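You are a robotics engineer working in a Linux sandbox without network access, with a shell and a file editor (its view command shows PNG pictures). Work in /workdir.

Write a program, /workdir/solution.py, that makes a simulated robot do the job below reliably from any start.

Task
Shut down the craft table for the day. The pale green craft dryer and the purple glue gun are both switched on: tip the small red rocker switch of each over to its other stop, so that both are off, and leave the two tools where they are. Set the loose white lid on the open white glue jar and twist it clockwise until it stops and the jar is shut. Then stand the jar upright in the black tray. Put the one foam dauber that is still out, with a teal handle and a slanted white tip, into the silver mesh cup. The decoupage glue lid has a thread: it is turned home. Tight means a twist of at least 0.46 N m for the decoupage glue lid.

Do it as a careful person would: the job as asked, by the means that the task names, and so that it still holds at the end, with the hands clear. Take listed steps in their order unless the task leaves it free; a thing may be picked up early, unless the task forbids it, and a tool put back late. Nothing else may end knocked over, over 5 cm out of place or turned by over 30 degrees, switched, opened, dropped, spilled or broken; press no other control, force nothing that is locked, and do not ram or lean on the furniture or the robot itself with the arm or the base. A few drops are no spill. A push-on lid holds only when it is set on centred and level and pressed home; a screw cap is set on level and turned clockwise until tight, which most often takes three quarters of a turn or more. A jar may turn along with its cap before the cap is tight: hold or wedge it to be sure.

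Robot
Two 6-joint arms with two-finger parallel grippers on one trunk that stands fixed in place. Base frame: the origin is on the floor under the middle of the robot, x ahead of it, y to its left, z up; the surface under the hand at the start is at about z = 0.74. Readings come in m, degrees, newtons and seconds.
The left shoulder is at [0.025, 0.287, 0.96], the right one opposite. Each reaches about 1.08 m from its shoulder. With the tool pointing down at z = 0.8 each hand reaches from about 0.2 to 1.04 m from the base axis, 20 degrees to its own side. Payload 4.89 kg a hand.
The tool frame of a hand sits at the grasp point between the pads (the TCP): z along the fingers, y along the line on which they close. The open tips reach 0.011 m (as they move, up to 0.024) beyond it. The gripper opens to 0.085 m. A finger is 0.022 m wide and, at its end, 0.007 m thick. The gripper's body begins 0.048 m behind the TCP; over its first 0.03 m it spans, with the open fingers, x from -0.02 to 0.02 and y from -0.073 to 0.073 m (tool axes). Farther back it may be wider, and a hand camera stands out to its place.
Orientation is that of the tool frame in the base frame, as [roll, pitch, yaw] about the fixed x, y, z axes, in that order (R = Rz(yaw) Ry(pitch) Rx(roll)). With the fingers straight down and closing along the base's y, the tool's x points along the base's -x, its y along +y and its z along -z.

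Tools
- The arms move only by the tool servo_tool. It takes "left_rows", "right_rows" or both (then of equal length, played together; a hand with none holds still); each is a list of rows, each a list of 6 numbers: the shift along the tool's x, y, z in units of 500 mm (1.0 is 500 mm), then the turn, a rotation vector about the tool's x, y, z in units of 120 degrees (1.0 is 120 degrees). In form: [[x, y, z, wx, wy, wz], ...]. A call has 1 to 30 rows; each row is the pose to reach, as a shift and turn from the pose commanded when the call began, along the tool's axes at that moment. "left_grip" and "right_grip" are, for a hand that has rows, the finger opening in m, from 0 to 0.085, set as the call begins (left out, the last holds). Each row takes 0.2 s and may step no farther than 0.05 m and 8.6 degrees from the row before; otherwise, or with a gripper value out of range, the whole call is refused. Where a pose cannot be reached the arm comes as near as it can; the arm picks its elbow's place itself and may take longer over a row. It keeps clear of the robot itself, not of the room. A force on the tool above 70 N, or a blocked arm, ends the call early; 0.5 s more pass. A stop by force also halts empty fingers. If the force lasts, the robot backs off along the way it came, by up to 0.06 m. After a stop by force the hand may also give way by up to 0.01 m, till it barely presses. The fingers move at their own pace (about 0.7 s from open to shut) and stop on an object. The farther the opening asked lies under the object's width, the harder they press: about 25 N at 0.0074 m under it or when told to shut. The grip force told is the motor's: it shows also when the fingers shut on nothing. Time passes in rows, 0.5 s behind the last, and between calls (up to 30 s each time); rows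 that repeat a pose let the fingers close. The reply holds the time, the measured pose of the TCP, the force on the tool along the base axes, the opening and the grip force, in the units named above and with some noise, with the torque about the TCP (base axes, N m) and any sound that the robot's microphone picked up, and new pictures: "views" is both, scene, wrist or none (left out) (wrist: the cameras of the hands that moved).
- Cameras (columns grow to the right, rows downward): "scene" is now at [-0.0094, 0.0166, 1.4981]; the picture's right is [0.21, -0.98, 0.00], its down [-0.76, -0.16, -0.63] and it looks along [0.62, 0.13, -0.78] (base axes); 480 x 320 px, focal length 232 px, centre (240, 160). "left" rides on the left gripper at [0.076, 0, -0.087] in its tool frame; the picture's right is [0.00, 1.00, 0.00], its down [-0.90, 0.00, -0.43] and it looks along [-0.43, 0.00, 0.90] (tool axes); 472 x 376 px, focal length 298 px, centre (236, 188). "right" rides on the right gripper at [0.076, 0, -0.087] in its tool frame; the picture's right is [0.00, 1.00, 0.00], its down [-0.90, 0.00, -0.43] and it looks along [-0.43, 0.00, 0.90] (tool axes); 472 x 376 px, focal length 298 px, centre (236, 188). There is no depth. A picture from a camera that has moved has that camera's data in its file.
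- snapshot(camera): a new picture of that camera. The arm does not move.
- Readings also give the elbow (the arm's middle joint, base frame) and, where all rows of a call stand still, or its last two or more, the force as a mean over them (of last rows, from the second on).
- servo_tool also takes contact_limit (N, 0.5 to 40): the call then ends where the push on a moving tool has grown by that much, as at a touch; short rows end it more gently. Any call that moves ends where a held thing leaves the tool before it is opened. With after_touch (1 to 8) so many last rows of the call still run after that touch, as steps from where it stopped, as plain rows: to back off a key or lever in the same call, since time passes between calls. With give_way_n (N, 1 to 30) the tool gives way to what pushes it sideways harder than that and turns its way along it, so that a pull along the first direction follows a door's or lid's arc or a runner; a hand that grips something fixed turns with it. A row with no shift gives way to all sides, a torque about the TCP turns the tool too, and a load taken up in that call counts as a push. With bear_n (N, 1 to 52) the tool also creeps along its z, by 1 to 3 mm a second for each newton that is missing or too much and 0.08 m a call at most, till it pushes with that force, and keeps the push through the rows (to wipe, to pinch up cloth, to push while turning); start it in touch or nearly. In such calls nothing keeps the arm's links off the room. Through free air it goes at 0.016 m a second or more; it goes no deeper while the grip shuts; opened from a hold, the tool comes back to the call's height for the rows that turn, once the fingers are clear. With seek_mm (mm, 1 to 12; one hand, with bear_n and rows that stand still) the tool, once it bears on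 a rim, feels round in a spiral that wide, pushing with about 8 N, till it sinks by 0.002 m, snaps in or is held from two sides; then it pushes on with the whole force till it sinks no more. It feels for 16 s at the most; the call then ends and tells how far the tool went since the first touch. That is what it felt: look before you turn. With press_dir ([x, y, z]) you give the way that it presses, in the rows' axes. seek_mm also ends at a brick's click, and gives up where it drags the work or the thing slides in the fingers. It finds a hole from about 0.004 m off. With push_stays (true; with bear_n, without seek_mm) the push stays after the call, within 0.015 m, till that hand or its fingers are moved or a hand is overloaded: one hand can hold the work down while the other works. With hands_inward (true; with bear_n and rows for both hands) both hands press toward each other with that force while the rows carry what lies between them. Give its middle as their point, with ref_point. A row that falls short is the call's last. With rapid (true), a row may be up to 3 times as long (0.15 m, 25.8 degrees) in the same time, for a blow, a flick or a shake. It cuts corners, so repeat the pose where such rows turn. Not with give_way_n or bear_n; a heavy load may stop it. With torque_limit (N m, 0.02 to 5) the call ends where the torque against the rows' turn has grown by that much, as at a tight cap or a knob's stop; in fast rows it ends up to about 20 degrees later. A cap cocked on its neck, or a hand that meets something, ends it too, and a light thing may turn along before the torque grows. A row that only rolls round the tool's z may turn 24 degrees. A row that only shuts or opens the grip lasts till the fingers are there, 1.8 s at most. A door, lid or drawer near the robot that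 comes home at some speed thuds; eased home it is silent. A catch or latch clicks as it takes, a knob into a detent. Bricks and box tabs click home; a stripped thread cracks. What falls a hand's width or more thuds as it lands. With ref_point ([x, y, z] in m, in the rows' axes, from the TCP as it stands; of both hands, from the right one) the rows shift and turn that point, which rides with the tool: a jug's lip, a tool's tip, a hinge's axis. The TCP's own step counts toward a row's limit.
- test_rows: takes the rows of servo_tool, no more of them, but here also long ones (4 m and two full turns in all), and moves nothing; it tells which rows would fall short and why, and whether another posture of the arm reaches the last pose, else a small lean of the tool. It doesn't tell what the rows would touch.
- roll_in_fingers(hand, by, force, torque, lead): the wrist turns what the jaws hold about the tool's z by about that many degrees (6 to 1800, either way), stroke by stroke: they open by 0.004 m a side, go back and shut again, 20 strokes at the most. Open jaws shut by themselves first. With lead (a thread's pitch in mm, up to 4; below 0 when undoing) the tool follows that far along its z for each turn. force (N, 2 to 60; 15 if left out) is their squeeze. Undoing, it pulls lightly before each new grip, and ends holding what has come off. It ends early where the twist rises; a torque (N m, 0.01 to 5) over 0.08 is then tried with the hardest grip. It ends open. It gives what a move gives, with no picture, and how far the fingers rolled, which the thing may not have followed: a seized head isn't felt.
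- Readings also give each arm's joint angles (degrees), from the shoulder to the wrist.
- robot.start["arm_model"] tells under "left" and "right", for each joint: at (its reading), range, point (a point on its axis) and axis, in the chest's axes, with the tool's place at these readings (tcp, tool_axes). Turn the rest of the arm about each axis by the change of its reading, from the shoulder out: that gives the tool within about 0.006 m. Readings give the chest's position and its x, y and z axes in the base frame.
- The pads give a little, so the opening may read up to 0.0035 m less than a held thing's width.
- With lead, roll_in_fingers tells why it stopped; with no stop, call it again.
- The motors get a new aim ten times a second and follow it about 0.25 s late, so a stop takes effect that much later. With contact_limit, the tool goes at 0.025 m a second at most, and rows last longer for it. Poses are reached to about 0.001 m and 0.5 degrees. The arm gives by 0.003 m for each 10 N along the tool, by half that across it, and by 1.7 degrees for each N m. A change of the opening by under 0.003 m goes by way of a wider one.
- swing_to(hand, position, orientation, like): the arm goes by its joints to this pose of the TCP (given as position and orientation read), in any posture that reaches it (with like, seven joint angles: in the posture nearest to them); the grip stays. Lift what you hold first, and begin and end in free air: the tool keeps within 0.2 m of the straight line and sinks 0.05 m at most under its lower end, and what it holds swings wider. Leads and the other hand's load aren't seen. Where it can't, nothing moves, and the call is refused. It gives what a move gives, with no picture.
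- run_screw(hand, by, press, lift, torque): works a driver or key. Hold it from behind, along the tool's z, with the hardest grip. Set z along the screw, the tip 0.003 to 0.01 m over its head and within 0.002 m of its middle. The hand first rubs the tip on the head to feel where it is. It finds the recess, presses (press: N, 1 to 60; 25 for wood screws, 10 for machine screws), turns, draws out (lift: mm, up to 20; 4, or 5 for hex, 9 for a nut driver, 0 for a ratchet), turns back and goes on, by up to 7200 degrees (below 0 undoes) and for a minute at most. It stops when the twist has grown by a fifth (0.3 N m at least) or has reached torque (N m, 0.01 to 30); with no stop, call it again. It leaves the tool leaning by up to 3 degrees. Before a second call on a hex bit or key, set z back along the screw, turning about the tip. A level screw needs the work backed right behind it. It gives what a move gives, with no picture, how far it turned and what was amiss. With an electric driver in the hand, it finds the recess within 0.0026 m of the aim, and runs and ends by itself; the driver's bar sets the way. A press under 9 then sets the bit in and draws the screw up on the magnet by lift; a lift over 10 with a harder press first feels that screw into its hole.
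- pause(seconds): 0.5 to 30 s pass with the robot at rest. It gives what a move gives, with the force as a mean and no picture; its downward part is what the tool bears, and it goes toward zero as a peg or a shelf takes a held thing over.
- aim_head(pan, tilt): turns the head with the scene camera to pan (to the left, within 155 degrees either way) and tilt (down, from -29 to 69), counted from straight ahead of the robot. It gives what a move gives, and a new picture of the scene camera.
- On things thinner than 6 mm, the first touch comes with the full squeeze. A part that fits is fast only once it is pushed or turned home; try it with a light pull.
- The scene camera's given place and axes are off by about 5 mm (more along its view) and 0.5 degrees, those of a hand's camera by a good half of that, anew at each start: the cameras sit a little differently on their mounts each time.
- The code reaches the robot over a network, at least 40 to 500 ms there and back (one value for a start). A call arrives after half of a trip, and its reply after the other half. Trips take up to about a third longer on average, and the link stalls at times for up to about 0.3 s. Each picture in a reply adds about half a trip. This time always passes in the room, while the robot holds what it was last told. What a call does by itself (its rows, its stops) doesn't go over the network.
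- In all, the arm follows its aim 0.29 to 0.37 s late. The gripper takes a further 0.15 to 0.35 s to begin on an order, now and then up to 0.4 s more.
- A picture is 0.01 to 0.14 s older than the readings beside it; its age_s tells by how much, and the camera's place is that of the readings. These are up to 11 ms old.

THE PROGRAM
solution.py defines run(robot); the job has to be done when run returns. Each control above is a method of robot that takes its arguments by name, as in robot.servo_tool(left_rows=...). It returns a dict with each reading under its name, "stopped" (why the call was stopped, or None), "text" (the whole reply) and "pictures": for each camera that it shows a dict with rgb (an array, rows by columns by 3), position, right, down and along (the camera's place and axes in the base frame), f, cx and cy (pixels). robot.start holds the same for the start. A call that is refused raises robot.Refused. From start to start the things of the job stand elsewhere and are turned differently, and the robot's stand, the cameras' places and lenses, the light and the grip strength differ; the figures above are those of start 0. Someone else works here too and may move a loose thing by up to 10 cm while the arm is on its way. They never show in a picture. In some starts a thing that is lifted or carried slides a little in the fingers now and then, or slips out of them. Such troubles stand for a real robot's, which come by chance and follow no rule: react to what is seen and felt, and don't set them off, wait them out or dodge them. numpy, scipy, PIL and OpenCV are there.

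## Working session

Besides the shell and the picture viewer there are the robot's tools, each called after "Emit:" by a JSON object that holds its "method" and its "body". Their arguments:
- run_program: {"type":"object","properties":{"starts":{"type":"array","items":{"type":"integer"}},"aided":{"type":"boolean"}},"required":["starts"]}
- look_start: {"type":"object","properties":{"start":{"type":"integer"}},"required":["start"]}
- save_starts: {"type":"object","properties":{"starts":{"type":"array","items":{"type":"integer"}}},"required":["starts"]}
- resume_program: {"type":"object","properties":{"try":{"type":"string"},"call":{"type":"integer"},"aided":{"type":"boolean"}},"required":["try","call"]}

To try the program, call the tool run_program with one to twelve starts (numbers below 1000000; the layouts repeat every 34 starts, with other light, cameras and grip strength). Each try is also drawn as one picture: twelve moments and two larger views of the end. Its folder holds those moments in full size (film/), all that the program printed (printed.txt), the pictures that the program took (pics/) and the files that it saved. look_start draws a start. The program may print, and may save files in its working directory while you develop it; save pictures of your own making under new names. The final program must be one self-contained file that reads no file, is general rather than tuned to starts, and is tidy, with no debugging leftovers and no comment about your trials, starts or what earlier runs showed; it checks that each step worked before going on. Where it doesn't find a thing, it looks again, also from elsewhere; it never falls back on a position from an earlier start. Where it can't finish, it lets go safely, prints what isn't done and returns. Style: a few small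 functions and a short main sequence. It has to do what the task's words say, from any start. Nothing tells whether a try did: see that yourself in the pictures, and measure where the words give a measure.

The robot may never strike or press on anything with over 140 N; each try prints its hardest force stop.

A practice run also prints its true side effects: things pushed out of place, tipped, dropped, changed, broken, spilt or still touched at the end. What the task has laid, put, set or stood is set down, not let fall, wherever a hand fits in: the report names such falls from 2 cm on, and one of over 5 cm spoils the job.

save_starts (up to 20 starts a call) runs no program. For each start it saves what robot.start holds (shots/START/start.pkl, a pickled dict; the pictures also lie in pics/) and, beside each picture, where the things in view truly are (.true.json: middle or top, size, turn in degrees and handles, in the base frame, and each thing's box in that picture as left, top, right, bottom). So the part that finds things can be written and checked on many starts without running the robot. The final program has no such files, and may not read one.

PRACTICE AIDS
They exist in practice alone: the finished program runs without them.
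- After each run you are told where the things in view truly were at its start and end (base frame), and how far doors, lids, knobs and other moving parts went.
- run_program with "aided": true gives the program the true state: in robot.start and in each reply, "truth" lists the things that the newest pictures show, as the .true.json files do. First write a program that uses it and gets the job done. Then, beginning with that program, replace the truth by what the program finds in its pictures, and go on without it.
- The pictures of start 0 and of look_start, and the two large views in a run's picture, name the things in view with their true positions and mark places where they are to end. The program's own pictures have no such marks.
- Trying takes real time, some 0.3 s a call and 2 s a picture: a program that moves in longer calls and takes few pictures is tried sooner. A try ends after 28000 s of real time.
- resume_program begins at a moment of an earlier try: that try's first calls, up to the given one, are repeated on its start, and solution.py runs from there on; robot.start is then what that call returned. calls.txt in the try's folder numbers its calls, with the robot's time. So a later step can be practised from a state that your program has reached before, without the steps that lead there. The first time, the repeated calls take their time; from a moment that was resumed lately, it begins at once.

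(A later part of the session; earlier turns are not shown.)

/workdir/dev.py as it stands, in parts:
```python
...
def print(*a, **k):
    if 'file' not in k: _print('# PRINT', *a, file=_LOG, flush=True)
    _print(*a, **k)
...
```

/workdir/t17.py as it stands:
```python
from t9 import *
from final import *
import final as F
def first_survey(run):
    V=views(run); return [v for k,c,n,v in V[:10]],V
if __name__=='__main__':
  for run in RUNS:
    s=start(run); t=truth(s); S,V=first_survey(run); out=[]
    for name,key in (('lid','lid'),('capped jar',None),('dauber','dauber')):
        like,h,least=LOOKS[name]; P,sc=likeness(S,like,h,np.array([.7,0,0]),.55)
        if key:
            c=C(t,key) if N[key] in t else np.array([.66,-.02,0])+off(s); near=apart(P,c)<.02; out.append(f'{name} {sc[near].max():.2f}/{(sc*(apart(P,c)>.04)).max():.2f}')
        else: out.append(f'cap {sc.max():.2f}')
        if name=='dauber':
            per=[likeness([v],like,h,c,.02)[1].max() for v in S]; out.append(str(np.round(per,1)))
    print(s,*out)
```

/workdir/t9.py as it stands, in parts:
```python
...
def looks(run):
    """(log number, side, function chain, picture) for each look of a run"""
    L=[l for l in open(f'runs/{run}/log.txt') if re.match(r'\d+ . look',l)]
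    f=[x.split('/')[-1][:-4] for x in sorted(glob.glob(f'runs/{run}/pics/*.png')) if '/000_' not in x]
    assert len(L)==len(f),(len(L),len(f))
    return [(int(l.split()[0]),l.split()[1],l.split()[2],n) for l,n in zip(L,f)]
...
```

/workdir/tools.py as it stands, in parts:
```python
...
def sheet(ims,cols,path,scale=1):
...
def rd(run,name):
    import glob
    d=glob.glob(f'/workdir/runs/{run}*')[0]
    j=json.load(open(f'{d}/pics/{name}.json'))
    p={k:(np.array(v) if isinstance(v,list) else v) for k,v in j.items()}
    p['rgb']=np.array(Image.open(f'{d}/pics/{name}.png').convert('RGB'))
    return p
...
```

```bash
cd /workdir && cat p2_arm.py
```

```text
# ---------------------------------------------------------------- moving

UPRIGHT = np.array([0.0, 10, 0, 85, 90, 90, 0])
FLIPPED = np.array([0.0, 10, 0, 130, 40, -90, 0])
OPEN = 0.085


def hand_points(opening):
    """Points throughout the fingers, knuckles, camera and wrist, in tool axes."""
    tip, gap = np.interp(opening, [0, 0.05, OPEN], [0.024, 0.021, 0.011]), opening / 2
    knuckle = np.interp(opening, [0, OPEN], [0.062, 0.075])
    boxes = [(-0.011, 0.011, gap, gap + 0.007, tip - 0.006, tip),
             (-0.011, 0.011, gap, gap + 0.013, tip - 0.04, tip - 0.006),
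             (-0.014, 0.014, gap, gap + 0.033, tip - 0.055, tip - 0.046),
             (-0.007, 0.007, gap, knuckle, -0.09, -0.062),
             (-0.02, 0.02, 0.005, 0.042, -0.09, -0.048),
             (0.065, 0.1, 0.013, 0.013, -0.117, -0.08),
             (-0.055, -0.03, 0.018, 0.018, -0.125, -0.08)]
    half = np.vstack([grid(*[np.linspace(a, b, int((b - a) / 0.012) + 2) for a, b in np.reshape(box, (3, 2))])
                      for box in boxes])
    wrist = 0.04 * level(TURNS[::3]) - np.arange(0.09, 0.2, 0.015)[:, None, None] * UP
    return np.unique(np.vstack([half, half * [1, -1, 1], *wrist]), axis=0)


class Arm:
    """One arm with its gripper and camera."""

    def __init__(self, robot, side):
        self.robot, self.side, self.sign = robot, side, 1 if side == "left" else -1
        self.model = {key: np.array(value) for key, value in robot.start["arm_model"][side].items()}
        self.chest = np.array(robot.start["chest position"])
        self.home = np.array([0.36, self.sign * 0.42, 1.1])
        self.mount = None
        self.load = None
        self.note(robot.start, np.zeros(3))

    def note(self, reply, aim):
        """Takes in a reply. The aim, from which the next rows count, is eased towards the measured place."""
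        self.reply = reply
        self.position = self.read("position")
        self.aim = aim + (self.position - aim) * ramp(np.linalg.norm(self.position - aim), 0.0005, 0.003)
        self.axes = Rotation.from_euler("xyz", self.read("orientation"), degrees=True).as_matrix()
        self.width = float(self.read("gripper_width"))
        return reply["stopped"]

    def read(self, name):
        return np.array(self.reply[f"{self.side}_{name}"])

    def kinematics(self, joints):
        """The tool's place and axes, and a point on and the direction of every joint's axis."""
        turn, shift, points, hinges = np.eye(3), self.chest, [], []
        for axis, point, angle in zip(self.model["axis"], self.model["point"], np.radians(joints - self.model["at"])):
            points.append(turn @ point + shift)
            hinges.append(turn @ axis)
            turn = turn @ cv2.Rodrigues(axis * angle)[0]
            shift = points[-1] - turn @ point
        return turn @ self.model["tcp"] + shift, turn @ self.model["tool_axes"].T, np.array(points), np.array(hinges)

    def joints_for(self, position, axes, joints=UPRIGHT):
        """Joint angles for a pose, in the posture of the given ones and clear of the stops; None if out of reach."""
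        low, high = self.model["range"].T
        spare = np.minimum(10, (high - low) / 2)
        for _ in range(30):
            at, facing, points, hinges = self.kinematics(joints)
            error = np.r_[position - at, 0.3 * Rotation.from_matrix(axes @ facing.T).as_rotvec()]
            if np.linalg.norm(error) < 0.0005:
                return joints
            jacobian = np.vstack([np.cross(hinges, at - points).T, 0.3 * hinges.T])
            step = np.degrees(jacobian.T @ np.linalg.solve(jacobian @ jacobian.T + 1e-4 * np.eye(6), error))
            joints = np.clip(joints + step * min(1, 25 / abs(step).max()), low + spare, high - spare)
        return None

    def reaches(self, position, axes):
        return self.joints_for(position, axes) is not None

    def servo(self, rows, grip=None, **options):
        if grip is not None:
            options[self.side + "_grip"] = grip
        aim = self.aim + self.axes @ rows[-1][:3] * 0.5
        return self.note(self.robot.servo_tool(**{self.side + "_rows": np.array(rows).tolist()}, **options), aim)

    def move(self, position, axes=None, touch=None, **options):
        """Goes straight to a pose. With a touch force it stops at a touch, and returns whether it did."""
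        axes = self.axes if axes is None else axes
        if touch:
            options["contact_limit"] = touch
        for _ in range(4):
            shift = self.axes.T @ (position - self.aim)
            turn = Rotation.from_matrix(self.axes.T @ axes).as_rotvec(degrees=True)
            count = min(29, 1 + int(max(np.linalg.norm(shift) / (0.004 if touch else 0.035), np.linalg.norm(turn) / 8)))
            rows = [np.r_[shift / 0.5, turn / 120] * min(k / count, 1) for k in range(1, count + 2)]
            stopped = self.servo(rows, **options)
            if self.load and (self.read("finger_force") < 1 or self.width < self.load[0] - 0.008):
                self.load = None
                raise Setback("it slipped out of the fingers")
            if stopped and not touch:
                raise Setback(stopped)
            if stopped or np.linalg.norm(position - self.position) < 0.015:
                return bool(stopped)
        raise Setback(f"the {self.side} arm fell short")

    def settle(self, position, axes, **options):
        """Goes to a pose gently and corrects what error is left."""
        for _ in range(3):
            if self.move(position, axes, touch=5, **options):
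                raise Setback("something is in the hand's way")
            if np.linalg.norm(position - self.position) < 0.001 and abs(axes - self.axes).max() < 0.012:
                break

    def over(self, place, axes, height):
        """The point above a place, drawn in towards the trunk as far as the arm needs to reach it."""
        points = [above(place * share, height) for share in np.arange(1, 0.85, -0.015)]
        return next((point for point in points if self.reaches(point, axes)), points[0])

    def travel(self, position, axes, grip=None, height=0.23):
        """Goes up, across over everything on the table, and down."""
        height = max(height, position[2] - TABLE)
        if self.position[2] < TABLE + height - 0.02:
            self.move(self.over(self.position, self.axes, min(height, 0.23)))
        if np.trace(self.axes.T @ axes) < 0.5:
            self.move(above((self.position + position) / 2 * [0.85, 1, 1], height + 0.03), tool())
        self.move(self.over(position, axes, height), axes, grip=grip)
        if np.linalg.norm(position - self.position) > 0.005:
            self.move(position, axes)

    def swing(self, position, axes, posture):
        joints = self.joints_for(position, axes, posture)
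        angles = Rotation.from_matrix(axes).as_euler("xyz", degrees=True)
        if joints is None or self.note(self.robot.swing_to(
                hand=self.side, position=position.tolist(), orientation=angles.tolist(), like=joints.tolist()), position):
            raise Setback(f"the {self.side} arm cannot turn its wrist over")

    def grip(self, width):
        self.load = None
        self.servo(np.zeros((4, 6)), grip=width)

    def take(self, width, squeeze=0.0):
        """Closes on a thing of about this width and remembers where it was taken from."""
        self.grip(squeeze)
        if abs(self.width - width) > 0.007 or self.read("finger_force") < 1.5:
            raise Setback("the fingers did not get hold of it")
        self.load = self.width, self.position, self.axes

    def look(self):
        self.servo(np.zeros((1, 6)), views="wrist")
        view = View(self.reply["pictures"][self.side])
        if self.mount is not None:
            view.eye += self.mount @ view.axes
        return view

    def park(self):
        """Puts back what the hand still carries, lets go and goes home."""
        if self.load:
            _, position, axes = self.load
            self.travel(position + 0.02 * UP, axes)
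            self.move(position - 0.003 * UP, touch=3)
        if np.linalg.norm(self.position - self.home) < 0.01:
            return
        if self.read("finger_force") > 1 and self.width > 0.005:
            self.grip(min(self.width + 0.025, OPEN))
        if self.read("joint angles")[5] < 0:
            if self.position[2] < TABLE + 0.1:
                self.move(self.position - 0.08 * self.axes[:, 2])
            self.move(above(self.position, 0.3))
            self.swing(self.home, tool(), UPRIGHT)
        elif self.position[2] < TABLE + 0.1 and self.axes[2, 2] > -0.8:
            self.move(self.position - 0.1 * self.axes[:, 2])
        self.travel(self.home, tool(), grip=OPEN)


# ---------------------------------------------------------------- the table

# x, y to the arm's own side, lean: where each camera looks from in a survey
STATIONS = [(0.40, 0.22, -15), (0.54, 0.13, -10), (0.62, 0.32, -10), (0.76, 0.12, -5), (0.86, 0.30, 5)]
# Per tool: the nose's colour, height and distance from the rocker; the lamp; rods (rearward, height, twice; radius).
TOOLS = {
    "dryer": dict(nose=("black", 0.045, 0.06), lamp=-0.018, rods=[(-0.09, 0.028, 0.09, 0.028, 0.027)]),
    "gun": dict(nose=("orange", 0.066, 0.16), lamp=-0.016j,
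                rods=[(-0.037, 0.106, -0.14, 0.07, 0.019), (-0.02, 0.113, 0.028, 0.133, 0.004),
                      (-0.034, 0.015, -0.05, 0.09, 0.013)]),
}
UPRIGHTS = {"open jar": (0.03, 0.085), "capped jar": (0.03, 0.085), "dauber": (0.02, 0.088), "cup": (0.05, 0.075)}


def rod(a, b, radius):
    """A row of balls (x, y, z, radius)."""
    count = 2 + int(np.linalg.norm(b - a) / radius * 1.5)
    return np.c_[np.linspace(a, b, count), np.full(count, radius)]


class Table:
    """What is known about the things on the table, and how the hands get at them."""

    def __init__(self, robot):
        self.arms = [Arm(robot, "left"), Arm(robot, "right")]
        self.views, self.places, self.yaws = [], {}, {}
        self.setbacks, self.chance = 0, np.random.default_rng(0)

    def other(self, arm):
        return self.arms[self.arms[0] is arm]

    def clear_hands(self):
        for arm in sorted(self.arms, key=lambda arm: -arm.position[2]):
            arm.park()

    def survey(self):
        """Looks the whole table over, after each setback from other places."""
        self.clear_hands()
        self.views, self.places = [], {}
        offset = 0.05 * heading(135 * self.setbacks) * (self.setbacks > 0)
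        for arm in self.arms:
            views = []
            for x, y, lean in STATIONS:
                arm.travel(np.array([x, arm.sign * y, 1.08]) + offset, tool(0, lean), grip=OPEN)
                views.append(arm.look())
            if arm.mount is None:
                arm.mount = views[-1].axes @ arm.axes @ mount_error(views, arm.position, arm.axes)
                for view in views:
                    view.eye += arm.mount @ view.axes
            self.views += views
            arm.park()
        scores = {name: self.spot(name, self.views, np.array([0.7, 0, 0]), 0.55) for name in LOOKS}
        self.places.pop(min(["open jar", "capped jar"], key=scores.get), None)

    def spot(self, name, views, middle, reach):
        """Notes where the views show a thing, or that they don't, and returns its likeness."""
        like, height, least = LOOKS[name]
        places, score = likeness(views, like, height, middle, reach)
        score *= places[..., 0] > 0.25
        if name in self.places and (score * (apart(places, self.places[name]) < 0.012)).max() > 0.6 * score.max():
            score, least = score * (apart(places, self.places[name]) < 0.04), 0.6 * least
        for other in MISTAKEN.get(name, []):
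            if other in self.places:
                score *= apart(places, self.places[other]) > 0.06
        self.places.pop(name, None)
        place = peak(places, score, least)
        if place is not None and name in TOOLS:
            colour, nose_height, distance = TOOLS[name]["nose"]
            places, share = likeness(views + self.views, lambda plan: plan.share(colour, 0.012), nose_height, place, 0.2)
            nose = peak(places, share * (abs(apart(places, place) - distance) < 0.025), 0.1)
            if nose is None:
                return 0.0
            self.yaws[name] = bearing(place - nose)
        if place is not None:
            self.places[name] = above(place, height)
        return score.max()

    def find(self, name):
        if name not in self.places:
            raise Setback(f"the {name} is not to be seen")
        return self.places[name]

    def recheck(self, name, view):
        """Finds a thing afresh in a close view; tells whether it is still where it was thought to be."""
        before = self.find(name)
        self.spot(name, [view], before, 0.14)
        return apart(self.find(name), before) < 0.012

    def obstacles(self, but):
        balls = [np.zeros((1, 4))]
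        for name, place in self.places.items():
            if name in UPRIGHTS and name not in but:
                radius, top = UPRIGHTS[name]
                balls.append(rod(above(place, 0.01), above(place, top), radius))
            for u, h, v, k, radius in TOOLS[name]["rods"] if name in TOOLS else []:
                rear = heading(self.yaws[name])
                balls.append(rod(above(place + u * rear, h), above(place + v * rear, k), radius))
        return np.vstack(balls)

    def crowding(self, points, balls):
        """A cost for points near known things, or low down where no view showed bare table behind them."""
        room = (cdist(points, balls[:, :3]) - balls[:, 3]).min()
        if room < 0.003:
            return np.inf
        low = points[points[:, 2] < TABLE + 0.13][None]
        unseen = np.sum(np.max([view.sample("bare", low) for view in self.views], 0) < 0.5) if low.size else 0
        return 1000 * max(0.016 - room, 0) + 0.1 * unseen

    def choose(self, options, opening, but=(), balls=None, also=None, posture=UPRIGHT):
        """The best of some (cost, arm, position, axes) that the arm reaches with room for its hand and wrist.

        After setbacks chance has a say, so that the same thing isn't tried again and again."""
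        balls = self.obstacles(but) if balls is None else np.vstack([self.obstacles(but), balls])
        shape = hand_points(opening)
        rated = []
        for cost, arm, position, axes in options:
            points = position + shape @ axes.T
            if points[shape[:, 2] < -0.04, 2].min() > TABLE + 0.013:
                cost += self.crowding(points, balls) + self.chance.uniform(0, self.setbacks)
                rated.append((cost, arm, position, axes))
        least, best = np.inf, None
        for cost, *pose in sorted(rated, key=lambda option: option[0]):
            if cost >= least:
                break
            joints = pose[0].joints_for(*pose[1:], posture)
            if joints is not None and (also is None or also(*pose)):
                links = pose[0].kinematics(joints)[2][3:]
                cost += self.crowding(np.linspace(links[:-1], links[1:], 20).reshape(-1, 3) - 0.055 * UP, balls)
                if cost < least:
                    least, best = cost, pose
        if best is None:
            raise Setback("no hand can get there")
        return best

    def approach(self, name, plan, back, aside=0.0, height=0.23):
        """Brings a hand to just short of its planned pose and looks; follows the thing if it has been moved."""
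        for _ in range(4):
            arm, position, axes = plan(self.find(name))
            self.other(arm).park()
            arm.travel(position + axes @ [aside, 0, -back], axes, height=height)
            view = arm.look()
            if self.recheck(name, view):
                return arm, axes, view
        raise Setback(f"the {name} does not stay in one place")
```

```bash
cd /workdir && cat p3_job.py; cat dev.py; cat mk.sh
```

```text
# ---------------------------------------------------------------- the steps

TIGHT = 0.7
SEATED, ON_LID, ON_JAR, ON_FOAM, BESIDE_JAR = 0.112, 0.0245, 0.074, 0.078, 0.054


def awkwardness(arm, place, yaw, lean=0, roll=0):
    """A cost that favours the nearer arm and a plain, upright hand."""
    return -20 * arm.sign * place[1] + 0.02 * abs(yaw) + 0.15 * lean + 0.02 * abs(roll)


def press_position(rocker, yaw, axes):
    """Where the tool is when its lowest fingertip corner is just over the raised end of a rocker."""
    corners = grid([-0.01, 0.01], [-0.007, 0.007], [0.024]) @ axes.T
    weight = np.exp(-corners[:, 2] / 0.001 + corners[:, 2].min() / 0.001)
    return rocker + 0.009 * heading(yaw) + 0.008 * UP - weight @ corners / weight.sum()


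def lamp_lit(view, name, rocker, yaw):
    lamp = TOOLS[name]["lamp"] * np.exp(1j * np.radians(yaw))
    return view.sample("lamp", rocker + level(lamp + np.outer(np.linspace(0, 0.009, 7), TURNS))).max() > 0.39


def switch_off(table, name):
    def plan(rocker):
        options = []
        for yaw, lean, roll in grid(range(-100, 101, 10), range(12, 61, 8), range(-165, 181, 15)):
            axes = tool(yaw, lean, roll)
            position = press_position(rocker, table.yaws[name], axes)
            options += [(awkwardness(arm, rocker, yaw, lean, roll), arm, position, axes) for arm in table.arms]
        return table.choose(options, 0.0, also=lambda arm, position, axes: arm.reaches(position - 0.13 * axes[:, 2], axes))

    arm, axes, view = table.approach(name, plan, 0.13)
    lookout, yaw = arm.position, table.yaws[name]
    rocker = fit_rectangle(view, "rocker", table.find(name), ROCKER_SIZE, yaw, 0)[0]
    position = press_position(rocker, yaw, axes)
    arm.grip(0.0)
    arm.move(position - 0.09 * axes[:, 2], axes)
    arm.settle(position, axes)
    touched = arm.move(position - 0.016 * UP, touch=4)
    clicked = "click" in arm.reply["text"]
    arm.move(position, axes)
    arm.move(lookout, axes)
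    if lamp_lit(arm.look(), name, rocker, yaw) or not (touched or clicked):
        raise Setback("its lamp is still lit")
    arm.park()


def level_options(table, place, height, yaws=range(-90, 91, 15)):
    return [(awkwardness(arm, place, yaw), arm, above(place, height), tool(yaw)) for arm in table.arms for yaw in yaws]


def seat_lid(arm, mouth, axes):
    """Lowers the lid onto the jar's mouth, feeling round it if it lands on the rim."""
    for offset in [0, 1, -1, 1j, -1j, 2, -2]:
        aim = mouth + 0.0016 * (offset.real * axes[:, 0] + offset.imag * axes[:, 1])
        arm.settle(above(aim, SEATED + 0.013), axes)
        if arm.move(above(aim, SEATED - 0.006), touch=3) and arm.position[2] < TABLE + SEATED + 0.003:
            return
        arm.move(above(aim, SEATED + 0.018), axes)
    raise Setback("the lid does not go on")


def set_lid(table):
    if "capped jar" in table.places and "open jar" not in table.places:
        return
    jar = table.find("open jar")
    arm, axes, view = table.approach("lid", lambda lid: table.choose(
        level_options(table, lid, ON_LID), 0.07, also=lambda arm, _, axes: arm.reaches(above(jar, 0.23), axes)), 0.09)
    lid = fit_circle(view, table.find("lid"), LID_RADIUS)
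    arm.settle(above(lid, ON_LID), axes, grip=0.07)
    arm.take(2 * LID_RADIUS)
    offset = (arm.position - lid) * [1, 1, 0]
    _, _, view = table.approach("open jar", lambda jar: (arm, above(jar, SEATED), axes), 0.04, -0.04, 0.15)
    mouth = fit_circle(view, table.find("open jar"), MOUTH_RADIUS, light=False)
    arm.move(above(mouth, SEATED + 0.03), axes)
    seat_lid(arm, mouth + offset, axes)
    arm.grip(0.07)
    arm.move(above(mouth, 0.21), axes, grip=OPEN)
    table.places["capped jar"] = table.places.pop("open jar")
    if not table.recheck("capped jar", arm.look()):
        raise Setback("the lid does not sit on the jar")
    del table.places["lid"]


def twist_home(arm, lid, yaw):
    """Turns the lid clockwise, stroke by stroke, until it resists with the twist that makes it tight."""
    for stroke in range(8):
        arm.settle(above(lid, SEATED - min(stroke, 3) * 0.001), tool(yaw + 55), grip=0.064)
        slack = arm.read("ft_torque")[2]
        arm.grip(0.0)
        if abs(arm.width - 2 * LID_RADIUS) > 0.004:
            raise Setback("the fingers did not get hold of the lid")
        turned, twist, most = 0, 0, 0
        while turned < 105:
            step = np.clip((TIGHT - twist) / 0.035, 3, 110 - turned)
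            arm.servo(np.array([[0, 0, 0, 0, 0, step / 120]] * 2), bear_n=4)
            turned, twist = turned + step, arm.read("ft_torque")[2] - slack
            most = max(most, twist)
            if twist >= TIGHT:
                return
        if most >= 0.85 * TIGHT:
            return
        arm.grip(0.064)
        arm.move(arm.aim, tool(yaw + 55))
    raise Setback("the lid keeps turning")


def tighten_lid(table):
    def turner_fits(holder, position, axes):
        yaw, turner = bearing(axes[:, 2]), table.other(holder)
        return (all(turner.reaches(above(position, h), tool(yaw + a)) for h, a in grid([SEATED, 0.23], [-58, 58]))
                and holder.joints_for(position - 0.09 * axes[:, 2], axes, FLIPPED) is not None)

    jar = table.find("capped jar")
    options = [(0.05 * abs(yaw + 45 * arm.sign), arm, above(jar, BESIDE_JAR), tool(yaw, 78, 180))
               for arm in table.arms for yaw in range(-90, 91, 10)]
    holder, position, axes = table.choose(options, OPEN, but=["capped jar"], also=turner_fits, posture=FLIPPED)
    turner, yaw = table.other(holder), bearing(axes[:, 2])
    table.clear_hands()
    holder.swing(position - 0.09 * axes[:, 2] + 0.23 * UP, axes, FLIPPED)
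    holder.move(position - 0.09 * axes[:, 2] + 0.08 * UP, axes)
    holder.settle(position - 0.09 * axes[:, 2], axes)
    turner.travel(above(jar, 0.21), tool(yaw), height=0.3)
    view = turner.look()
    if not table.recheck("capped jar", view):
        raise Setback("the jar has been moved")
    jar = fit_circle(view, table.find("capped jar"), LID_RADIUS)
    holder.settle(above(jar, BESIDE_JAR) + 0.003 * axes[:, 2], axes)
    holder.grip(0.0)
    view = turner.look()
    if abs(holder.width - 2 * JAR_RADIUS) > 0.005 or not table.recheck("capped jar", view):
        raise Setback("the fingers did not get hold of the jar")
    lid = fit_circle(view, table.find("capped jar"), LID_RADIUS)
    turner.move(above(lid, 0.17), tool(yaw + 55))
    twist_home(turner, lid, yaw)
    table.clear_hands()


def check_tray(view, earlier, tray, yaw):
    """Makes sure that the tray's edges, as far as a jar over it leaves them in sight, are where they were."""
    outline, outward = (level(a * np.exp(1j * np.radians(yaw))) for a in rectangle(TRAY_SIZE))
    sides = tray + outline + np.multiply.outer([-0.012, 0.012], outward)
    now, before = (np.subtract(*v.sample("black", sides)) for v in (view, earlier))
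    if np.average(now, weights=before.clip(0.01) * (outline @ view.axes[1] < -0.02)) < 0.6:
        raise Setback("the tray is not where it was")


def stow_jar(table):
    jar = table.find("capped jar")
    arm, axes, tray_view = table.approach("tray", lambda tray: table.choose(
        level_options(table, tray, ON_JAR), 0.075, but=["capped jar"],
        also=lambda arm, _, axes: arm.reaches(above(jar, 0.23), axes)), 0.17)
    tray, yaw = fit_rectangle(tray_view, "black", table.find("tray"), TRAY_SIZE, 90, 90)
    _, axes, view = table.approach("capped jar", lambda jar: table.choose(
        [option for option in level_options(table, jar, ON_JAR) if option[1] is arm], 0.08, but=["capped jar"]), 0.13)
    jar = fit_circle(view, table.find("capped jar"), LID_RADIUS)
    arm.settle(above(jar, ON_JAR), axes, grip=0.08)
    arm.take(2 * JAR_RADIUS)
    way = np.linspace(above(jar, 0.06), above(tray, 0.06), 30)
    balls = table.obstacles(but=["capped jar"])
    lift = 0.045 if (cdist(way, balls[:, :3]) - balls[:, 3]).min() > 0.055 else 0.125
    arm.move(above(jar, ON_JAR + lift))
    arm.move(above(tray, ON_JAR + lift))
    check_tray(arm.look(), tray_view, tray, yaw)
    arm.move(above(tray, ON_JAR + 0.03), axes)
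    if not arm.move(above(tray, ON_JAR - 0.01), touch=3):
        raise Setback("the jar met no floor")
    arm.grip(0.08)
    arm.move(above(tray, 0.24), axes)
    view = arm.look()
    table.places["capped jar"] = tray
    if not table.recheck("capped jar", view):
        raise Setback("the jar does not stand in the tray")
    check_tray(view, tray_view, tray, yaw)
    arm.park()


def tips_in_cup(views, cup):
    """The tops of the round daubers that are already in the cup."""
    heights = np.arange(0.068, 0.1, 0.005)
    maps = [likeness(views, like_tip, height, cup, 0.028) for height in heights]
    places = maps[0][0] + heights[:, None, None, None] * UP
    score = ndimage.gaussian_filter(np.array([score for _, score in maps]), (0, 1, 1))
    tips = []
    while score.max() > 0.45 and len(tips) < 2:
        tips.append(places[np.unravel_index(score.argmax(), score.shape)])
        score *= apart(places, tips[-1]) > 0.026
    return tips


def headings(axes):
    return [Rotation.from_euler("z", angle, degrees=True).as_matrix() @ axes for angle in range(-135, 136, 15)]


def plan_drop(table, cup, tips):
    """A pose that stands the dauber in the cup's free place with the fingers clear of the tips there.

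    Also gives the way from the dauber's foot to the tool, in tool axes."""
    away = sum((cup - tip for tip in tips), np.zeros(3)) * [1, 1, 0]
    away /= np.linalg.norm(away) + 1e-6
    spot, dauber = above(cup + 0.02 * away, 0.004), table.find("dauber")
    rim = np.c_[above(cup, CUP_HEIGHT - 0.005) + (CUP_RADIUS + 0.012) * level(TURNS), np.full(len(TURNS), 0.008)]
    balls = np.vstack([rim] + [rod(above(tip, 0.03), tip - 0.004 * UP, DAUBER_RADIUS) for tip in tips])
    options = []
    for yaw, lean, askew, aside, short in grid([-25, 0, 25], range(0, 41, 10), [-12, -6, 0, 6, 12], [0, 0.004], [0, 0.008, 0.016]):
        across = (bearing(away) + askew + 90) % 180 - 90
        axes = tool(yaw, lean, yaw - across)
        position = spot + aside * away + (ON_FOAM + short) * UP - 0.015 * axes[:, 2]
        options += [(awkwardness(arm, cup, yaw, lean) + 700 * short, arm, position, axes) for arm in table.arms]
    arm, position, axes = table.choose(options, 0.03, but=["cup", "dauber"], balls=balls, also=lambda arm, position, axes: (
        arm.reaches(position + 0.125 * UP, axes) and any(arm.reaches(above(dauber, 0.23), a) for a in headings(axes))))
    return arm, position, axes, np.r_[(position - spot)[:2], ON_FOAM - 0.015 * axes[2, 2]] @ axes


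def stow_dauber(table):
    arm = table.arms[int(table.find("cup")[1] < 0)]
    _, _, view = table.approach("cup", lambda cup: (arm, arm.over(cup, tool(0, 5), 0.23), tool(0, 5)), 0.0)
    cup = table.find("cup")
    arm, drop, drop_axes, hold = plan_drop(table, cup, tips_in_cup(3 * [view] + table.views, cup))
    _, axes, _ = table.approach("dauber", lambda dauber: table.choose(
        [(abs(axes - tool()).sum(), arm, above(dauber, 0) + axes @ hold, axes) for axes in headings(drop_axes)],
        0.06, but=["dauber"], also=lambda arm, position, axes: arm.reaches(position + 0.14 * UP, axes)), 0.065, 0.06)
    position = above(table.find("dauber"), 0) + axes @ hold
    arm.move(position - 0.05 * axes[:, 2], axes)
    arm.settle(position, axes, grip=0.06)
    arm.take(0.014, squeeze=0.012)
    arm.travel(drop + 0.125 * UP, drop_axes, height=0.24)
    if not table.recheck("cup", arm.look()):
        raise Setback("the cup has been moved")
    arm.move(drop + 0.11 * UP, drop_axes)
    arm.move(drop, drop_axes, touch=2.5)
    if arm.position[2] > drop[2] + 0.012:
        raise Setback("the dauber does not go into the cup")
    for _ in range(3):
        arm.grip(0.034)
        arm.move(drop + 0.04 * UP, drop_axes, touch=10)
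        arm.grip(0.0)
        if arm.width < 0.002:
            break
        arm.move(drop, drop_axes, touch=2.5)
    arm.move(drop + 0.125 * UP, drop_axes)
    if table.spot("dauber", [arm.look()], cup, 0.14) > 0.3:
        raise Setback("the dauber is not in the cup")
    arm.park()


def find_all(table):
    for name in ("dryer", "gun", "lid", "open jar", "tray", "cup", "dauber"):
        table.find(name)


def attempt(table, step, tries=5):
    """Takes a step, and after each setback lets go, looks afresh and takes it again."""
    for table.setbacks in range(tries):
        try:
            if not table.views:
                table.survey()
            step(table)
            return True
        except (Setback, table.arms[0].robot.Refused) as reason:
            print("Setback:", reason)
            table.views = []
    return False


def run(robot):
    table = Table(robot)
    attempt(table, find_all, tries=2)
    chores = [[("switch off the craft dryer", lambda table: switch_off(table, "dryer"))],
              [("switch off the glue gun", lambda table: switch_off(table, "gun"))],
              [("set the lid on the jar", set_lid), ("twist the lid tight", tighten_lid),
               ("stand the jar in the tray", stow_jar)],
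              [("put the dauber into the cup", stow_dauber)]]
    for steps in chores:
        while steps and attempt(table, steps[0][1]):
            steps.pop(0)
    try:
        table.clear_hands()
    except (Setback, robot.Refused) as reason:
        print("The hands could not go home:", reason)
    left = [name for steps in chores for name, _ in steps]
    print("Not done: " + "; ".join(left) if left else "All done.")


# ---- dev logging (not part of the final program)
import time as _time
_LOG = open('log.txt', 'w')
np.set_printoptions(precision=4, suppress=True, linewidth=200)
def _log(*a): print(*a, file=_LOG, flush=True)
_n = [0]
_note = Arm.note
def _note2(self, reply, aim):
    r = _note(self, reply, aim)
    if reply['time'] > 0 and reply is not self.robot.start:
        _n[0] += 1
        import sys
        f = sys._getframe(1); names = []
        while f and f.f_code.co_name != 'attempt':
            names.append(f.f_code.co_name); f = f.f_back
        heard = [l for l in reply['text'].split('\n') if 'heard' in l]
        _log(_n[0], self.side[0], '<'.join(n for n in names if n not in ('servo', '<lambda>')), self.position, 'F', self.read('force'), 'Tz', self.read('ft_torque')[2], 'w', self.width, self.read('finger_force'), *heard, (r or '')[:150])
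    return r
Arm.note = _note2
_choose = Table.choose
def _choose2(self, *a, **k):
    t = _time.process_time(); b = _choose(self, *a, **k); z = b[2][:, 2]
    e = Rotation.from_matrix(b[2]).as_euler('ZYZ', degrees=True) if z[2] > -.999 else [bearing(-b[2][:, 0]), 180, 0]
    _log('# choose', b[0].side, b[1], 'yaw/lean/roll', round(e[0]), round(180 - e[1]), round(e[2]), 'cpu', round(_time.process_time() - t, 1)); return b
Table.choose = _choose2
_spot = Table.spot
def _spot2(self, name, *a):
    r = _spot(self, name, *a); _log('# spot', name, self.places.get(name), round(self.yaws.get(name, 0)) or '', 'score', round(float(r), 2)); return r
Table.spot = _spot2
_sc = [0]; _peak = peak
def peak(places, score, least):
    if least != 0.1: _sc[0] = float(score.max())
    return _peak(places, score, least)
_fit = fit_outline
def fit_outline(*a, **k):
    r = _fit(*a, **k); _log('# fit', a[1], r[0], round(r[1], 1), 'moved', (r[0] - a[2])[:2] * 1000); return r
_print = print
def print(*a, **k):
    if 'file' not in k: _print('# PRINT', *a, file=_LOG, flush=True)
    _print(*a, **k)
import warnings; warnings.filterwarnings('ignore', 'Gimbal')
cd /workdir; cat p1_see.py p2_arm.py p3_job.py > final.py; cat final.py dev.py > solution.py
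```

```bash
cd /workdir; cat t9.py; cat t24.py; cat tools.py; ls runs; ls shots
```

```text
from tools import *
import glob,re,sys,json
import final as F
np.set_printoptions(precision=2,suppress=True,linewidth=200)
def looks(run):
    """(log number, side, function chain, picture) for each look of a run"""
    L=[l for l in open(f'runs/{run}/log.txt') if re.match(r'\d+ . look',l)]
    f=[x.split('/')[-1][:-4] for x in sorted(glob.glob(f'runs/{run}/pics/*.png')) if '/000_' not in x]
    assert len(L)==len(f),(len(L),len(f))
    return [(int(l.split()[0]),l.split()[1],l.split()[2],n) for l,n in zip(L,f)]
def mounts(run):
    lk=looks(run); m={}
    for s,side in (('l','left'),('r','right')):
        ns=[n for _,k,c,n in lk if k==s][:5]; vs=[F.View(rd(run,n)) for n in ns]
        v=vs[-1]; CA=np.array([[0,1,0],[-.9,0,-.43],[-.43,0,.9]]); 
        j=[l for l in open(f'runs/{run}/log.txt') if re.match(r'\d+ %s look'%s,l)][4]
        pos=np.array(j.split('[')[1].split(']')[0].split(),float)
        ang=np.arctan2(.43,.9); CA=np.array([[0,1,0],[-np.cos(ang),0,-np.sin(ang)],[-np.sin(ang),0,np.cos(ang)]])
        axes=v.axes.T@CA
        m[s]=v.axes@axes@F.mount_error(vs,pos,axes)
    return m
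def views(run):
    m=mounts(run); o=[]
    for k,s,c,n in looks(run):
        v=F.View(rd(run,n)); v.eye+=m[s]@v.axes; o.append((k,c,n,v))
    return o
def start(run): return int(run.split('start')[1])
def off(s):
    t=truth(s%34); return C(t,'cup')*0+np.r_[(C(t,'dryer')-[.946,-.226,0])[:2],0] if N['dryer'] in t else np.r_[(C(t,'gun')-[1.019,-.005,0])[:2],0]
RUNS=['010_start0']+['011_start%d'%s for s in (2,3,5,10,19,22)]
if __name__=='__main__':
  ims=[]
  for run in RUNS:
    o=off(start(run)); 
    for k,c,n in [(k,c,n) for k,s,c,n in looks(run) if 'switch_off' in c][:4]:
        p=rd(run,n); X=np.array([.946,-.226,.803] if k<39 and p['position'][1]-o[1]<-.13 and k<33 or k<38 and 'approach' not in c else [1.019,-.005,.754])+o
        uv=proj(p,X); ims.append(crop(p['rgb'],uv[0],uv[1],70,60,3.5))
    print(run,[ (np.array(l.split('[')[1].split(']')[0].split(),float)-o-x)[:2]*1000 for l,x in zip([l for l in open(f'runs/{run}/log.txt') if 'fit rocker' in l],([.946,-.226,0],[1.019,-.005,0]))],[l.split('roll')[-1].split('cpu')[0] for l in open(f'runs/{run}/log.txt') if 'choose' in l][:2])
  sheet(ims,8,'o.png')
from t17 import *
from t8 import FR,show
import time
def table(run,upto=10):
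    V=views(run); S=[v for k,c,n,v in V[:10]]; T=F.Table(FR(start(run)%34)); T.views=S
    for n in F.LOOKS: T.spot(n,S,np.array([.7,0,0]),.55)
    return T,V
if __name__=='__main__':
  T,V=table('014_start22'); print(T.places['cup']); A=T.arms[0]
  for k,c,n,v in [x for x in V if 'approach<stow_d' in x[1]][:3]:
    T.recheck('cup',v); cup=T.places['cup']; tips=tips_in_cup(3*[v]+T.views,cup); print(cup,fit_circle(v,cup,CUP_RADIUS),[np.round((t-above(cup,0))*1000) for t in tips])
  for lean in (0,10,20,30,40,50):
    print(lean,[round(max(x for x in np.arange(.8,1.2,.002) if A.reaches(np.array([x,.235,z]),tool(5,lean))),3) for z in (.84,.95,.965)])
import pickle, json, numpy as np, cv2
from PIL import Image
def load(s): return pickle.load(open(f'/workdir/shots/{s}/start.pkl','rb'))
def truth(s):
    d={}
    for c in ('scene','left','right'):
        for t in json.load(open(f'/workdir/shots/{s}/pics/000_{c}.true.json'))['things']:
            n=t['name']+('_top' if 'top' in t else '')
            d.setdefault(n,t)
    return d
def sheet(ims,cols,path,scale=1):
    h=max(i.shape[0] for i in ims); w=max(i.shape[1] for i in ims)
    rows=(len(ims)+cols-1)//cols
    S=np.zeros((rows*h,cols*w,3),np.uint8)
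    for k,i in enumerate(ims):
        if i.ndim==2: i=np.dstack([i]*3)
        S[k//cols*h:k//cols*h+i.shape[0],k%cols*w:k%cols*w+i.shape[1]]=i
    if scale!=1: S=cv2.resize(S,None,fx=scale,fy=scale,interpolation=cv2.INTER_CUBIC)
    Image.fromarray(S).save(path)
def rd(run,name):
    import glob
    d=glob.glob(f'/workdir/runs/{run}*')[0]
    j=json.load(open(f'{d}/pics/{name}.json'))
    p={k:(np.array(v) if isinstance(v,list) else v) for k,v in j.items()}
    p['rgb']=np.array(Image.open(f'{d}/pics/{name}.png').convert('RGB'))
    return p
def crop(im,cx,cy,w,h,s):
    M=np.array([[s,0,-(cx-w/2)*s],[0,s,-(cy-h/2)*s]],float)
    return cv2.warpAffine(im,M,(int(w*s),int(h*s)),flags=cv2.INTER_CUBIC)
def proj(p,X):
    d=np.array(X,float)-p['position']; z=d@p['along']
    return np.stack([p['cx']+p['f']*(d@p['right'])/z,p['cy']+p['f']*(d@p['down'])/z],-1)
def runsheet(run,cols,path,pick=None,scale=1):
    import glob,os
    f=sorted(glob.glob(glob.glob(f'/workdir/runs/{run}*')[0]+'/pics/*.png'))
    f=[x for x in f if '/000_' not in x]
    if pick is not None: f=[f[i] for i in pick if i<len(f)] if not isinstance(pick,slice) else f[pick]
    ims=[]
    for x in f:
        im=np.array(Image.open(x).convert('RGB'))
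        cv2.putText(im,os.path.basename(x)[:-4],(5,20),0,0.6,(255,255,0),2); ims.append(im)
    sheet(ims,cols,path,scale); print(len(f))
def ortho(p,O,U,V,ur,vr,res=0.0004,grid=0.01):
    us=np.arange(ur[0],ur[1],res); vs=np.arange(vr[1],vr[0],-res)
    X=np.array(O)+us[None,:,None]*np.array(U)+vs[:,None,None]*np.array(V)
    uv=proj(p,X).astype(np.float32)
    im=cv2.remap(p['rgb'],uv[...,0]-0.5,uv[...,1]-0.5,cv2.INTER_CUBIC)
    im=np.clip(255*(im/255.)**0.7,0,255).astype(np.uint8)
    ov=im.copy()
    for u in np.arange(np.ceil(ur[0]/grid),ur[1]/grid):
        x=int((u*grid-ur[0])/res); cv2.line(ov,(x,0),(x,im.shape[0]),(0,255,255) if u else (255,255,0),1)
        if u%2==0: cv2.putText(im,'%d'%round(u*grid*1000),(x-8,12),0,0.4,(255,255,0),1)
    for v in np.arange(np.ceil(vr[0]/grid),vr[1]/grid):
        y=int((vr[1]-v*grid)/res); cv2.line(ov,(0,y),(im.shape[1],y),(0,255,255) if v else (255,255,0),1)
        if v%2==0: cv2.putText(im,'%d'%round(v*grid*1000),(0,y+4),0,0.4,(255,255,0),1)
    return cv2.addWeighted(im,0.75,ov,0.25,0)
def TT(rs):
    d={}
    for r in rs:
        for t in r.get('truth',[]):
            d.setdefault(t['name']+('_top' if 'top' in t else ''),t)
    return d
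N=dict(lid='decoupage glue lid',jar='decoupage glue jar',cup='mesh pen cup',dauber='chisel foam dauber',tray='black drip tray_top',dryer='craft dryer switch',gun='glue gun switch')
def C(t,n): return np.array(t[N[n]].get('centre',t[N[n]].get('top')))
SS=[1,3,4,6,7,9,12,16,17,19,21,22]
def survey(s): return pickle.load(open(f'/workdir/runs/008_start{s}/survey.pkl','rb'))
003_start0
004_start0
005_start0
006_start0
007_start0
008_start1
008_start12
008_start16
008_start17
008_start19
008_start21
008_start22
008_start3
008_start4
008_start6
008_start7
008_start9
009_start10
009_start13
009_start19
009_start2
009_start22
009_start3
009_start5
009_start8
010_start0
011_start10
011_start19
011_start2
011_start22
011_start3
011_start5
012_start3
013_start5
014_start1
014_start10
014_start19
014_start22
014_start37
014_start4
014_start6
014_start7
014_start8
014_start9
0
1
10
11
12
13
14
15
16
17
18
19
2
20
21
22
23
3
4
5
6
7
8
9
```

View /workdir/start0/pics/000_scene.png

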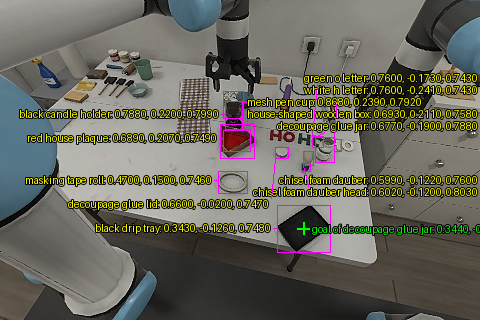

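```bash
cd /workdir && cat lg.sh sm.py t8.py; sh lg.sh 014_start10 52 66 200; ls runs/014_start10; python3 -c "
from t9 import *
for x in looks('014_start10'): print(x)
" | cut -c1-100 | head -40
```

```text
# usage: lg.sh run_dir [from] [to]
grep -v "survey" /workdir/runs/$1/log.txt | awk -v a=${2:-0} -v b=${3:-9999} '$1!="#"{n=$1} n>=a&&n<=b' | sed 's/  */ /g; s/stopped in row//; s/the force on the tool changed.*/TOUCH/; s/\b0\././g; s/<switch_off//; s/<tighten_lid//; s/<stow_[a-z]*//; s/<set_lid//' | cut -c1-${4:-170}
import sys,glob,re
for d in sorted(glob.glob(f'/workdir/runs/{sys.argv[1]}*'),key=lambda d:int(d.split('start')[1])):
    L=open(d+'/log.txt').read().split('\n'); sc={}; n=0; pr=[]
    for l in L:
        if l and l[0]!='#': n=int(l.split()[0])
        m=re.match(r'# spot (\w+( jar)?) (None|\[.*\]).* score (\S+)',l)
        if m and m[3]!='None': sc.setdefault(m[1],[]).append(float(m[4]))
        if 'PRINT' in l: pr.append(f'{n}:'+l[8:90])
    seat=sum('move<seat_lid' in l and 'stopped' in l for l in L)
    tw=[float(l.split('Tz')[1].split()[0]) for l in L if re.match(r'\d+ . twist_home',l)]
    print(d.split('start')[1],' '.join(f'{k[:3]}{min(v):.2f}' for k,v in sc.items()).replace('0.','.'),'seat',seat,'tw',len(tw),tw[-3:],'clicks',sum('heard' in l and 'click' in l for l in L),pr)
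from t5 import *
import final as F, time
class FR:
    def __init__(s,n): s.start=load(n)
def table(s):
    d=data(s); m=mounts(d['survey']); T=F.Table(FR(s)); T.views=[]
    for r in d['survey']:
        side=list(r['pictures'])[0]; v=F.View(r['pictures'][side]); v.eye+=pose(r,side)[1]@m[side]; T.views.append(v)
    for n in F.LOOKS: T.spot(n,T.views,np.array([.7,0,0]),.55)
    return T,d,m
class Stop(Exception): pass
def show(b):
    z=b[2][:,2]; e=Rotation.from_matrix(b[2]).as_euler('ZYZ',degrees=True) if z[2]>-.999 else [bearing(-b[2][:,0]),180,0]
    return f"{b[0].side[0]}({e[0]:.0f},{180-e[1]:.0f},{e[2]:.0f})"
if __name__=='__main__':
  for s in S2:
    T,d,m=table(s); t=TT(d['survey']); o=[]
    c=T.choose
    def ch(*a,**k):
        t0=time.time()
        try: o.append(show(c(*a,**k))+f" {time.time()-t0:.0f}s")
        except F.Setback as e: o.append(str(e))
        raise Stop
    T.choose=ch
    for f in (lambda:F.set_lid(T),lambda:(T.places.update({'capped jar':T.places.pop('open jar')}),F.tighten_lid(T)),lambda:F.stow_jar(T),lambda:F.stow_dauber(T)):
        try: f()
        except Stop: pass
        except F.Setback as e: o.append(str(e))
    cup=T.places['cup']
    print(s,{k:round(v) for k,v in T.yaws.items()},'gun err',(T.places.get('gun',np.zeros(3))-C(t,'dryer')-[.073,.221,0])[:2]*1000,*o,(F.free_spot([view(d['cup'],m)]+T.views,cup)-cup)[:2]*1000)
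52 l look [.9563 .149 .8826] F [-.4 -1.1 -.5] Tz .01 w .0 19.5 
53 l move<travel<park [.9575 .1469 .9694] F [.5 .2 .2] Tz .02 w .0 19.9 
54 l move<travel<park [.5592 .2811 1.1295] F [-.1 .5 .7] Tz -.04 w .0 19.2 
55 l move<travel<park [.3587 .4187 1.1006] F [-.3 . -.3] Tz .04 w .0855 .1 
# choose left [.6092 .0311 .7645] yaw/lean/roll -45 0 0 cpu .0
56 l move<travel<approach [.6078 .029 .9707] F [-.8 . . ] Tz -.01 w .0855 .0 
57 l move<travel<approach [.6112 .0292 .8553] F [-.6 .4 -.3] Tz .02 w .0855 .0 
58 l look<approach [.6111 .0292 .8554] F [ .5 -.4 -.3] Tz .03 w .0855 .1 
# spot lid [.6098 .0301 .755 ] score .84
# fit grey [.6102 .0302 .755 ] .0 .77 moved [.3796 .1323]
59 l move<settle [.608 .0334 .7637] F [ .5 -.5 .2] Tz .02 w .0702 .0 
60 l move<settle [.6101 .0305 .7637] F [-.6 .3 -.7] Tz .0 w .0702 .1 
61 l grip<take [.6103 .0306 .7638] F [. . .2] Tz -.03 w .0503 23.2 
62 l move<travel<approach [.6104 .0309 .9689] F [ .2 -.4 -.4] Tz .03 w .0 19.5  7 (left hand): the held thing left the tool; the commanded pose is now the measured one
# PRINT Setback: it slipped out of the fingers
# spot dryer [ .8907 -.1747 .803 ] 8 score .7
# spot gun [.966 .0477 .754 ] score .72
# spot lid None score .45
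# spot open jar [ .5204 -.1425 .836 ] score .84
# spot capped jar None score .22
# spot tray [ .3051 -.0201 .748 ] score .63
# spot cup [.8182 .2893 .843 ] score .71
# spot dauber [ .6486 -.0519 .766 ] score .47
# PRINT Setback: the lid is not to be seen
# spot dryer [ .8912 -.1755 .803 ] 10 score .72
# spot gun [.9667 .0456 .754 ] -1 score .5
# spot lid None score .48
# spot open jar [ .5212 -.143 .836 ] score .76
# spot capped jar None score .28
# spot tray [ .3046 -.0271 .748 ] score .67
# spot cup [.8182 .2899 .843 ] score .56
# spot dauber [ .6503 -.0475 .766 ] score .44
# PRINT Setback: the lid is not to be seen
# spot dryer [ .8907 -.1754 .803 ] 7 score .74
# spot gun [.9661 .0467 .754 ] -1 score .8
# spot lid None score .51
# spot open jar [ .5204 -.1424 .836 ] score .85
# spot capped jar None score .26
# spot tray [ .3078 -.0162 .748 ] score .62
# spot cup [.817 .2901 .843 ] score .72
# spot dauber [ .6491 -.0513 .766 ] score .49
# PRINT Setback: the lid is not to be seen
# spot dryer [ .8906 -.1747 .803 ] 10 score .72
# spot gun [.9659 .0468 .754 ] score .69
# spot lid None score .48
# spot open jar [ .5206 -.143 .836 ] score .79
# spot capped jar None score .25
# spot tray [ .2983 -.0266 .748 ] score .67
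# spot cup [.8195 .2886 .843 ] score .71
# spot dauber [ .6477 -.0522 .766 ] score .48
# PRINT Setback: the lid is not to be seen
# spot dryer [ .892 -.1745 .803 ] 10 score .75
# spot gun [.9666 .0465 .754 ] score .48
# spot lid None score .51
# spot open jar [ .5211 -.1425 .836 ] score .83
# spot capped jar None score .27
# spot tray [ .305 -.0265 .748 ] score .67
# spot cup [.8176 .2895 .843 ] score .51
# spot dauber [ .6486 -.0538 .766 ] score .53
# choose left [.8176 .2895 .837 ] yaw/lean/roll -66 0 0 cpu 1.4
calls.txt
film
film.png
log.txt
pics
printed.txt
solution.py
(5, 'l', 'look<survey', '006_left')
(7, 'l', 'look<survey', '009_left')
(9, 'l', 'look<survey', '011_left')
(12, 'l', 'look<survey', '015_left')
(14, 'l', 'look<survey', '017_left')
(17, 'r', 'look<survey', '021_right')
(19, 'r', 'look<survey', '023_right')
(21, 'r', 'look<survey', '026_right')
(23, 'r', 'look<survey', '029_right')
(25, 'r', 'look<survey', '031_right')
(29, 'r', 'look<approach<switch_off', '037_right')
(38, 'r', 'look<switch_off', '049_right')
(44, 'l', 'look<approach<switch_off', '057_left')
(52, 'l', 'look<switch_off', '067_left')
(58, 'l', 'look<approach<set_lid', '075_left')
(66, 'l', 'look<survey', '085_left')
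(68, 'l', 'look<survey', '087_left')
(70, 'l', 'look<survey', '089_left')
(73, 'l', 'look<survey', '093_left')
(75, 'l', 'look<survey', '095_left')
(79, 'r', 'look<survey', '100_right')
(81, 'r', 'look<survey', '102_right')
(83, 'r', 'look<survey', '104_right')
(85, 'r', 'look<survey', '107_right')
(87, 'r', 'look<survey', '109_right')
(91, 'l', 'look<survey', '114_left')
(93, 'l', 'look<survey', '116_left')
(95, 'l', 'look<survey', '118_left')
(97, 'l', 'look<survey', '120_left')
(100, 'l', 'look<survey', '124_left')
(103, 'r', 'look<survey', '127_right')
(105, 'r', 'look<survey', '129_right')
(107, 'r', 'look<survey', '131_right')
(109, 'r', 'look<survey', '134_right')
(111, 'r', 'look<survey', '136_right')
(115, 'l', 'look<survey', '141_left')
(117, 'l', 'look<survey', '143_left')
(120, 'l', 'look<survey', '146_left')
(122, 'l', 'look<survey', '148_left')
(124, 'l', 'look<survey', '150_left')
```

```bash
cd /workdir && python3 -c "
from t9 import *
sheet([rd('014_start10',n)['rgb'] for n in ['075_left','087_left','089_left','093_left','102_right','107_right']],3,'o.png')
"; cat runs/014_start10/calls.txt | sed -n 72,84p | cut -c1-200; cat runs/014_start10/printed.txt | tail -30
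```

```text
72 174.4 s servo_tool
73 175.3 s servo_tool
74 177.4 s servo_tool
75 178.2 s servo_tool
76 179.9 s servo_tool
77 183.8 s servo_tool
78 186.0 s servo_tool
79 186.9 s servo_tool
80 188.8 s servo_tool
81 189.7 s servo_tool
82 191.8 s servo_tool
83 192.6 s servo_tool
84 195.1 s servo_tool
Setback: it slipped out of the fingers
Setback: the lid is not to be seen
Setback: the lid is not to be seen
Setback: the lid is not to be seen
Setback: the lid is not to be seen
Not done: set the lid on the jar; twist the lid tight; stand the jar in the tray
```

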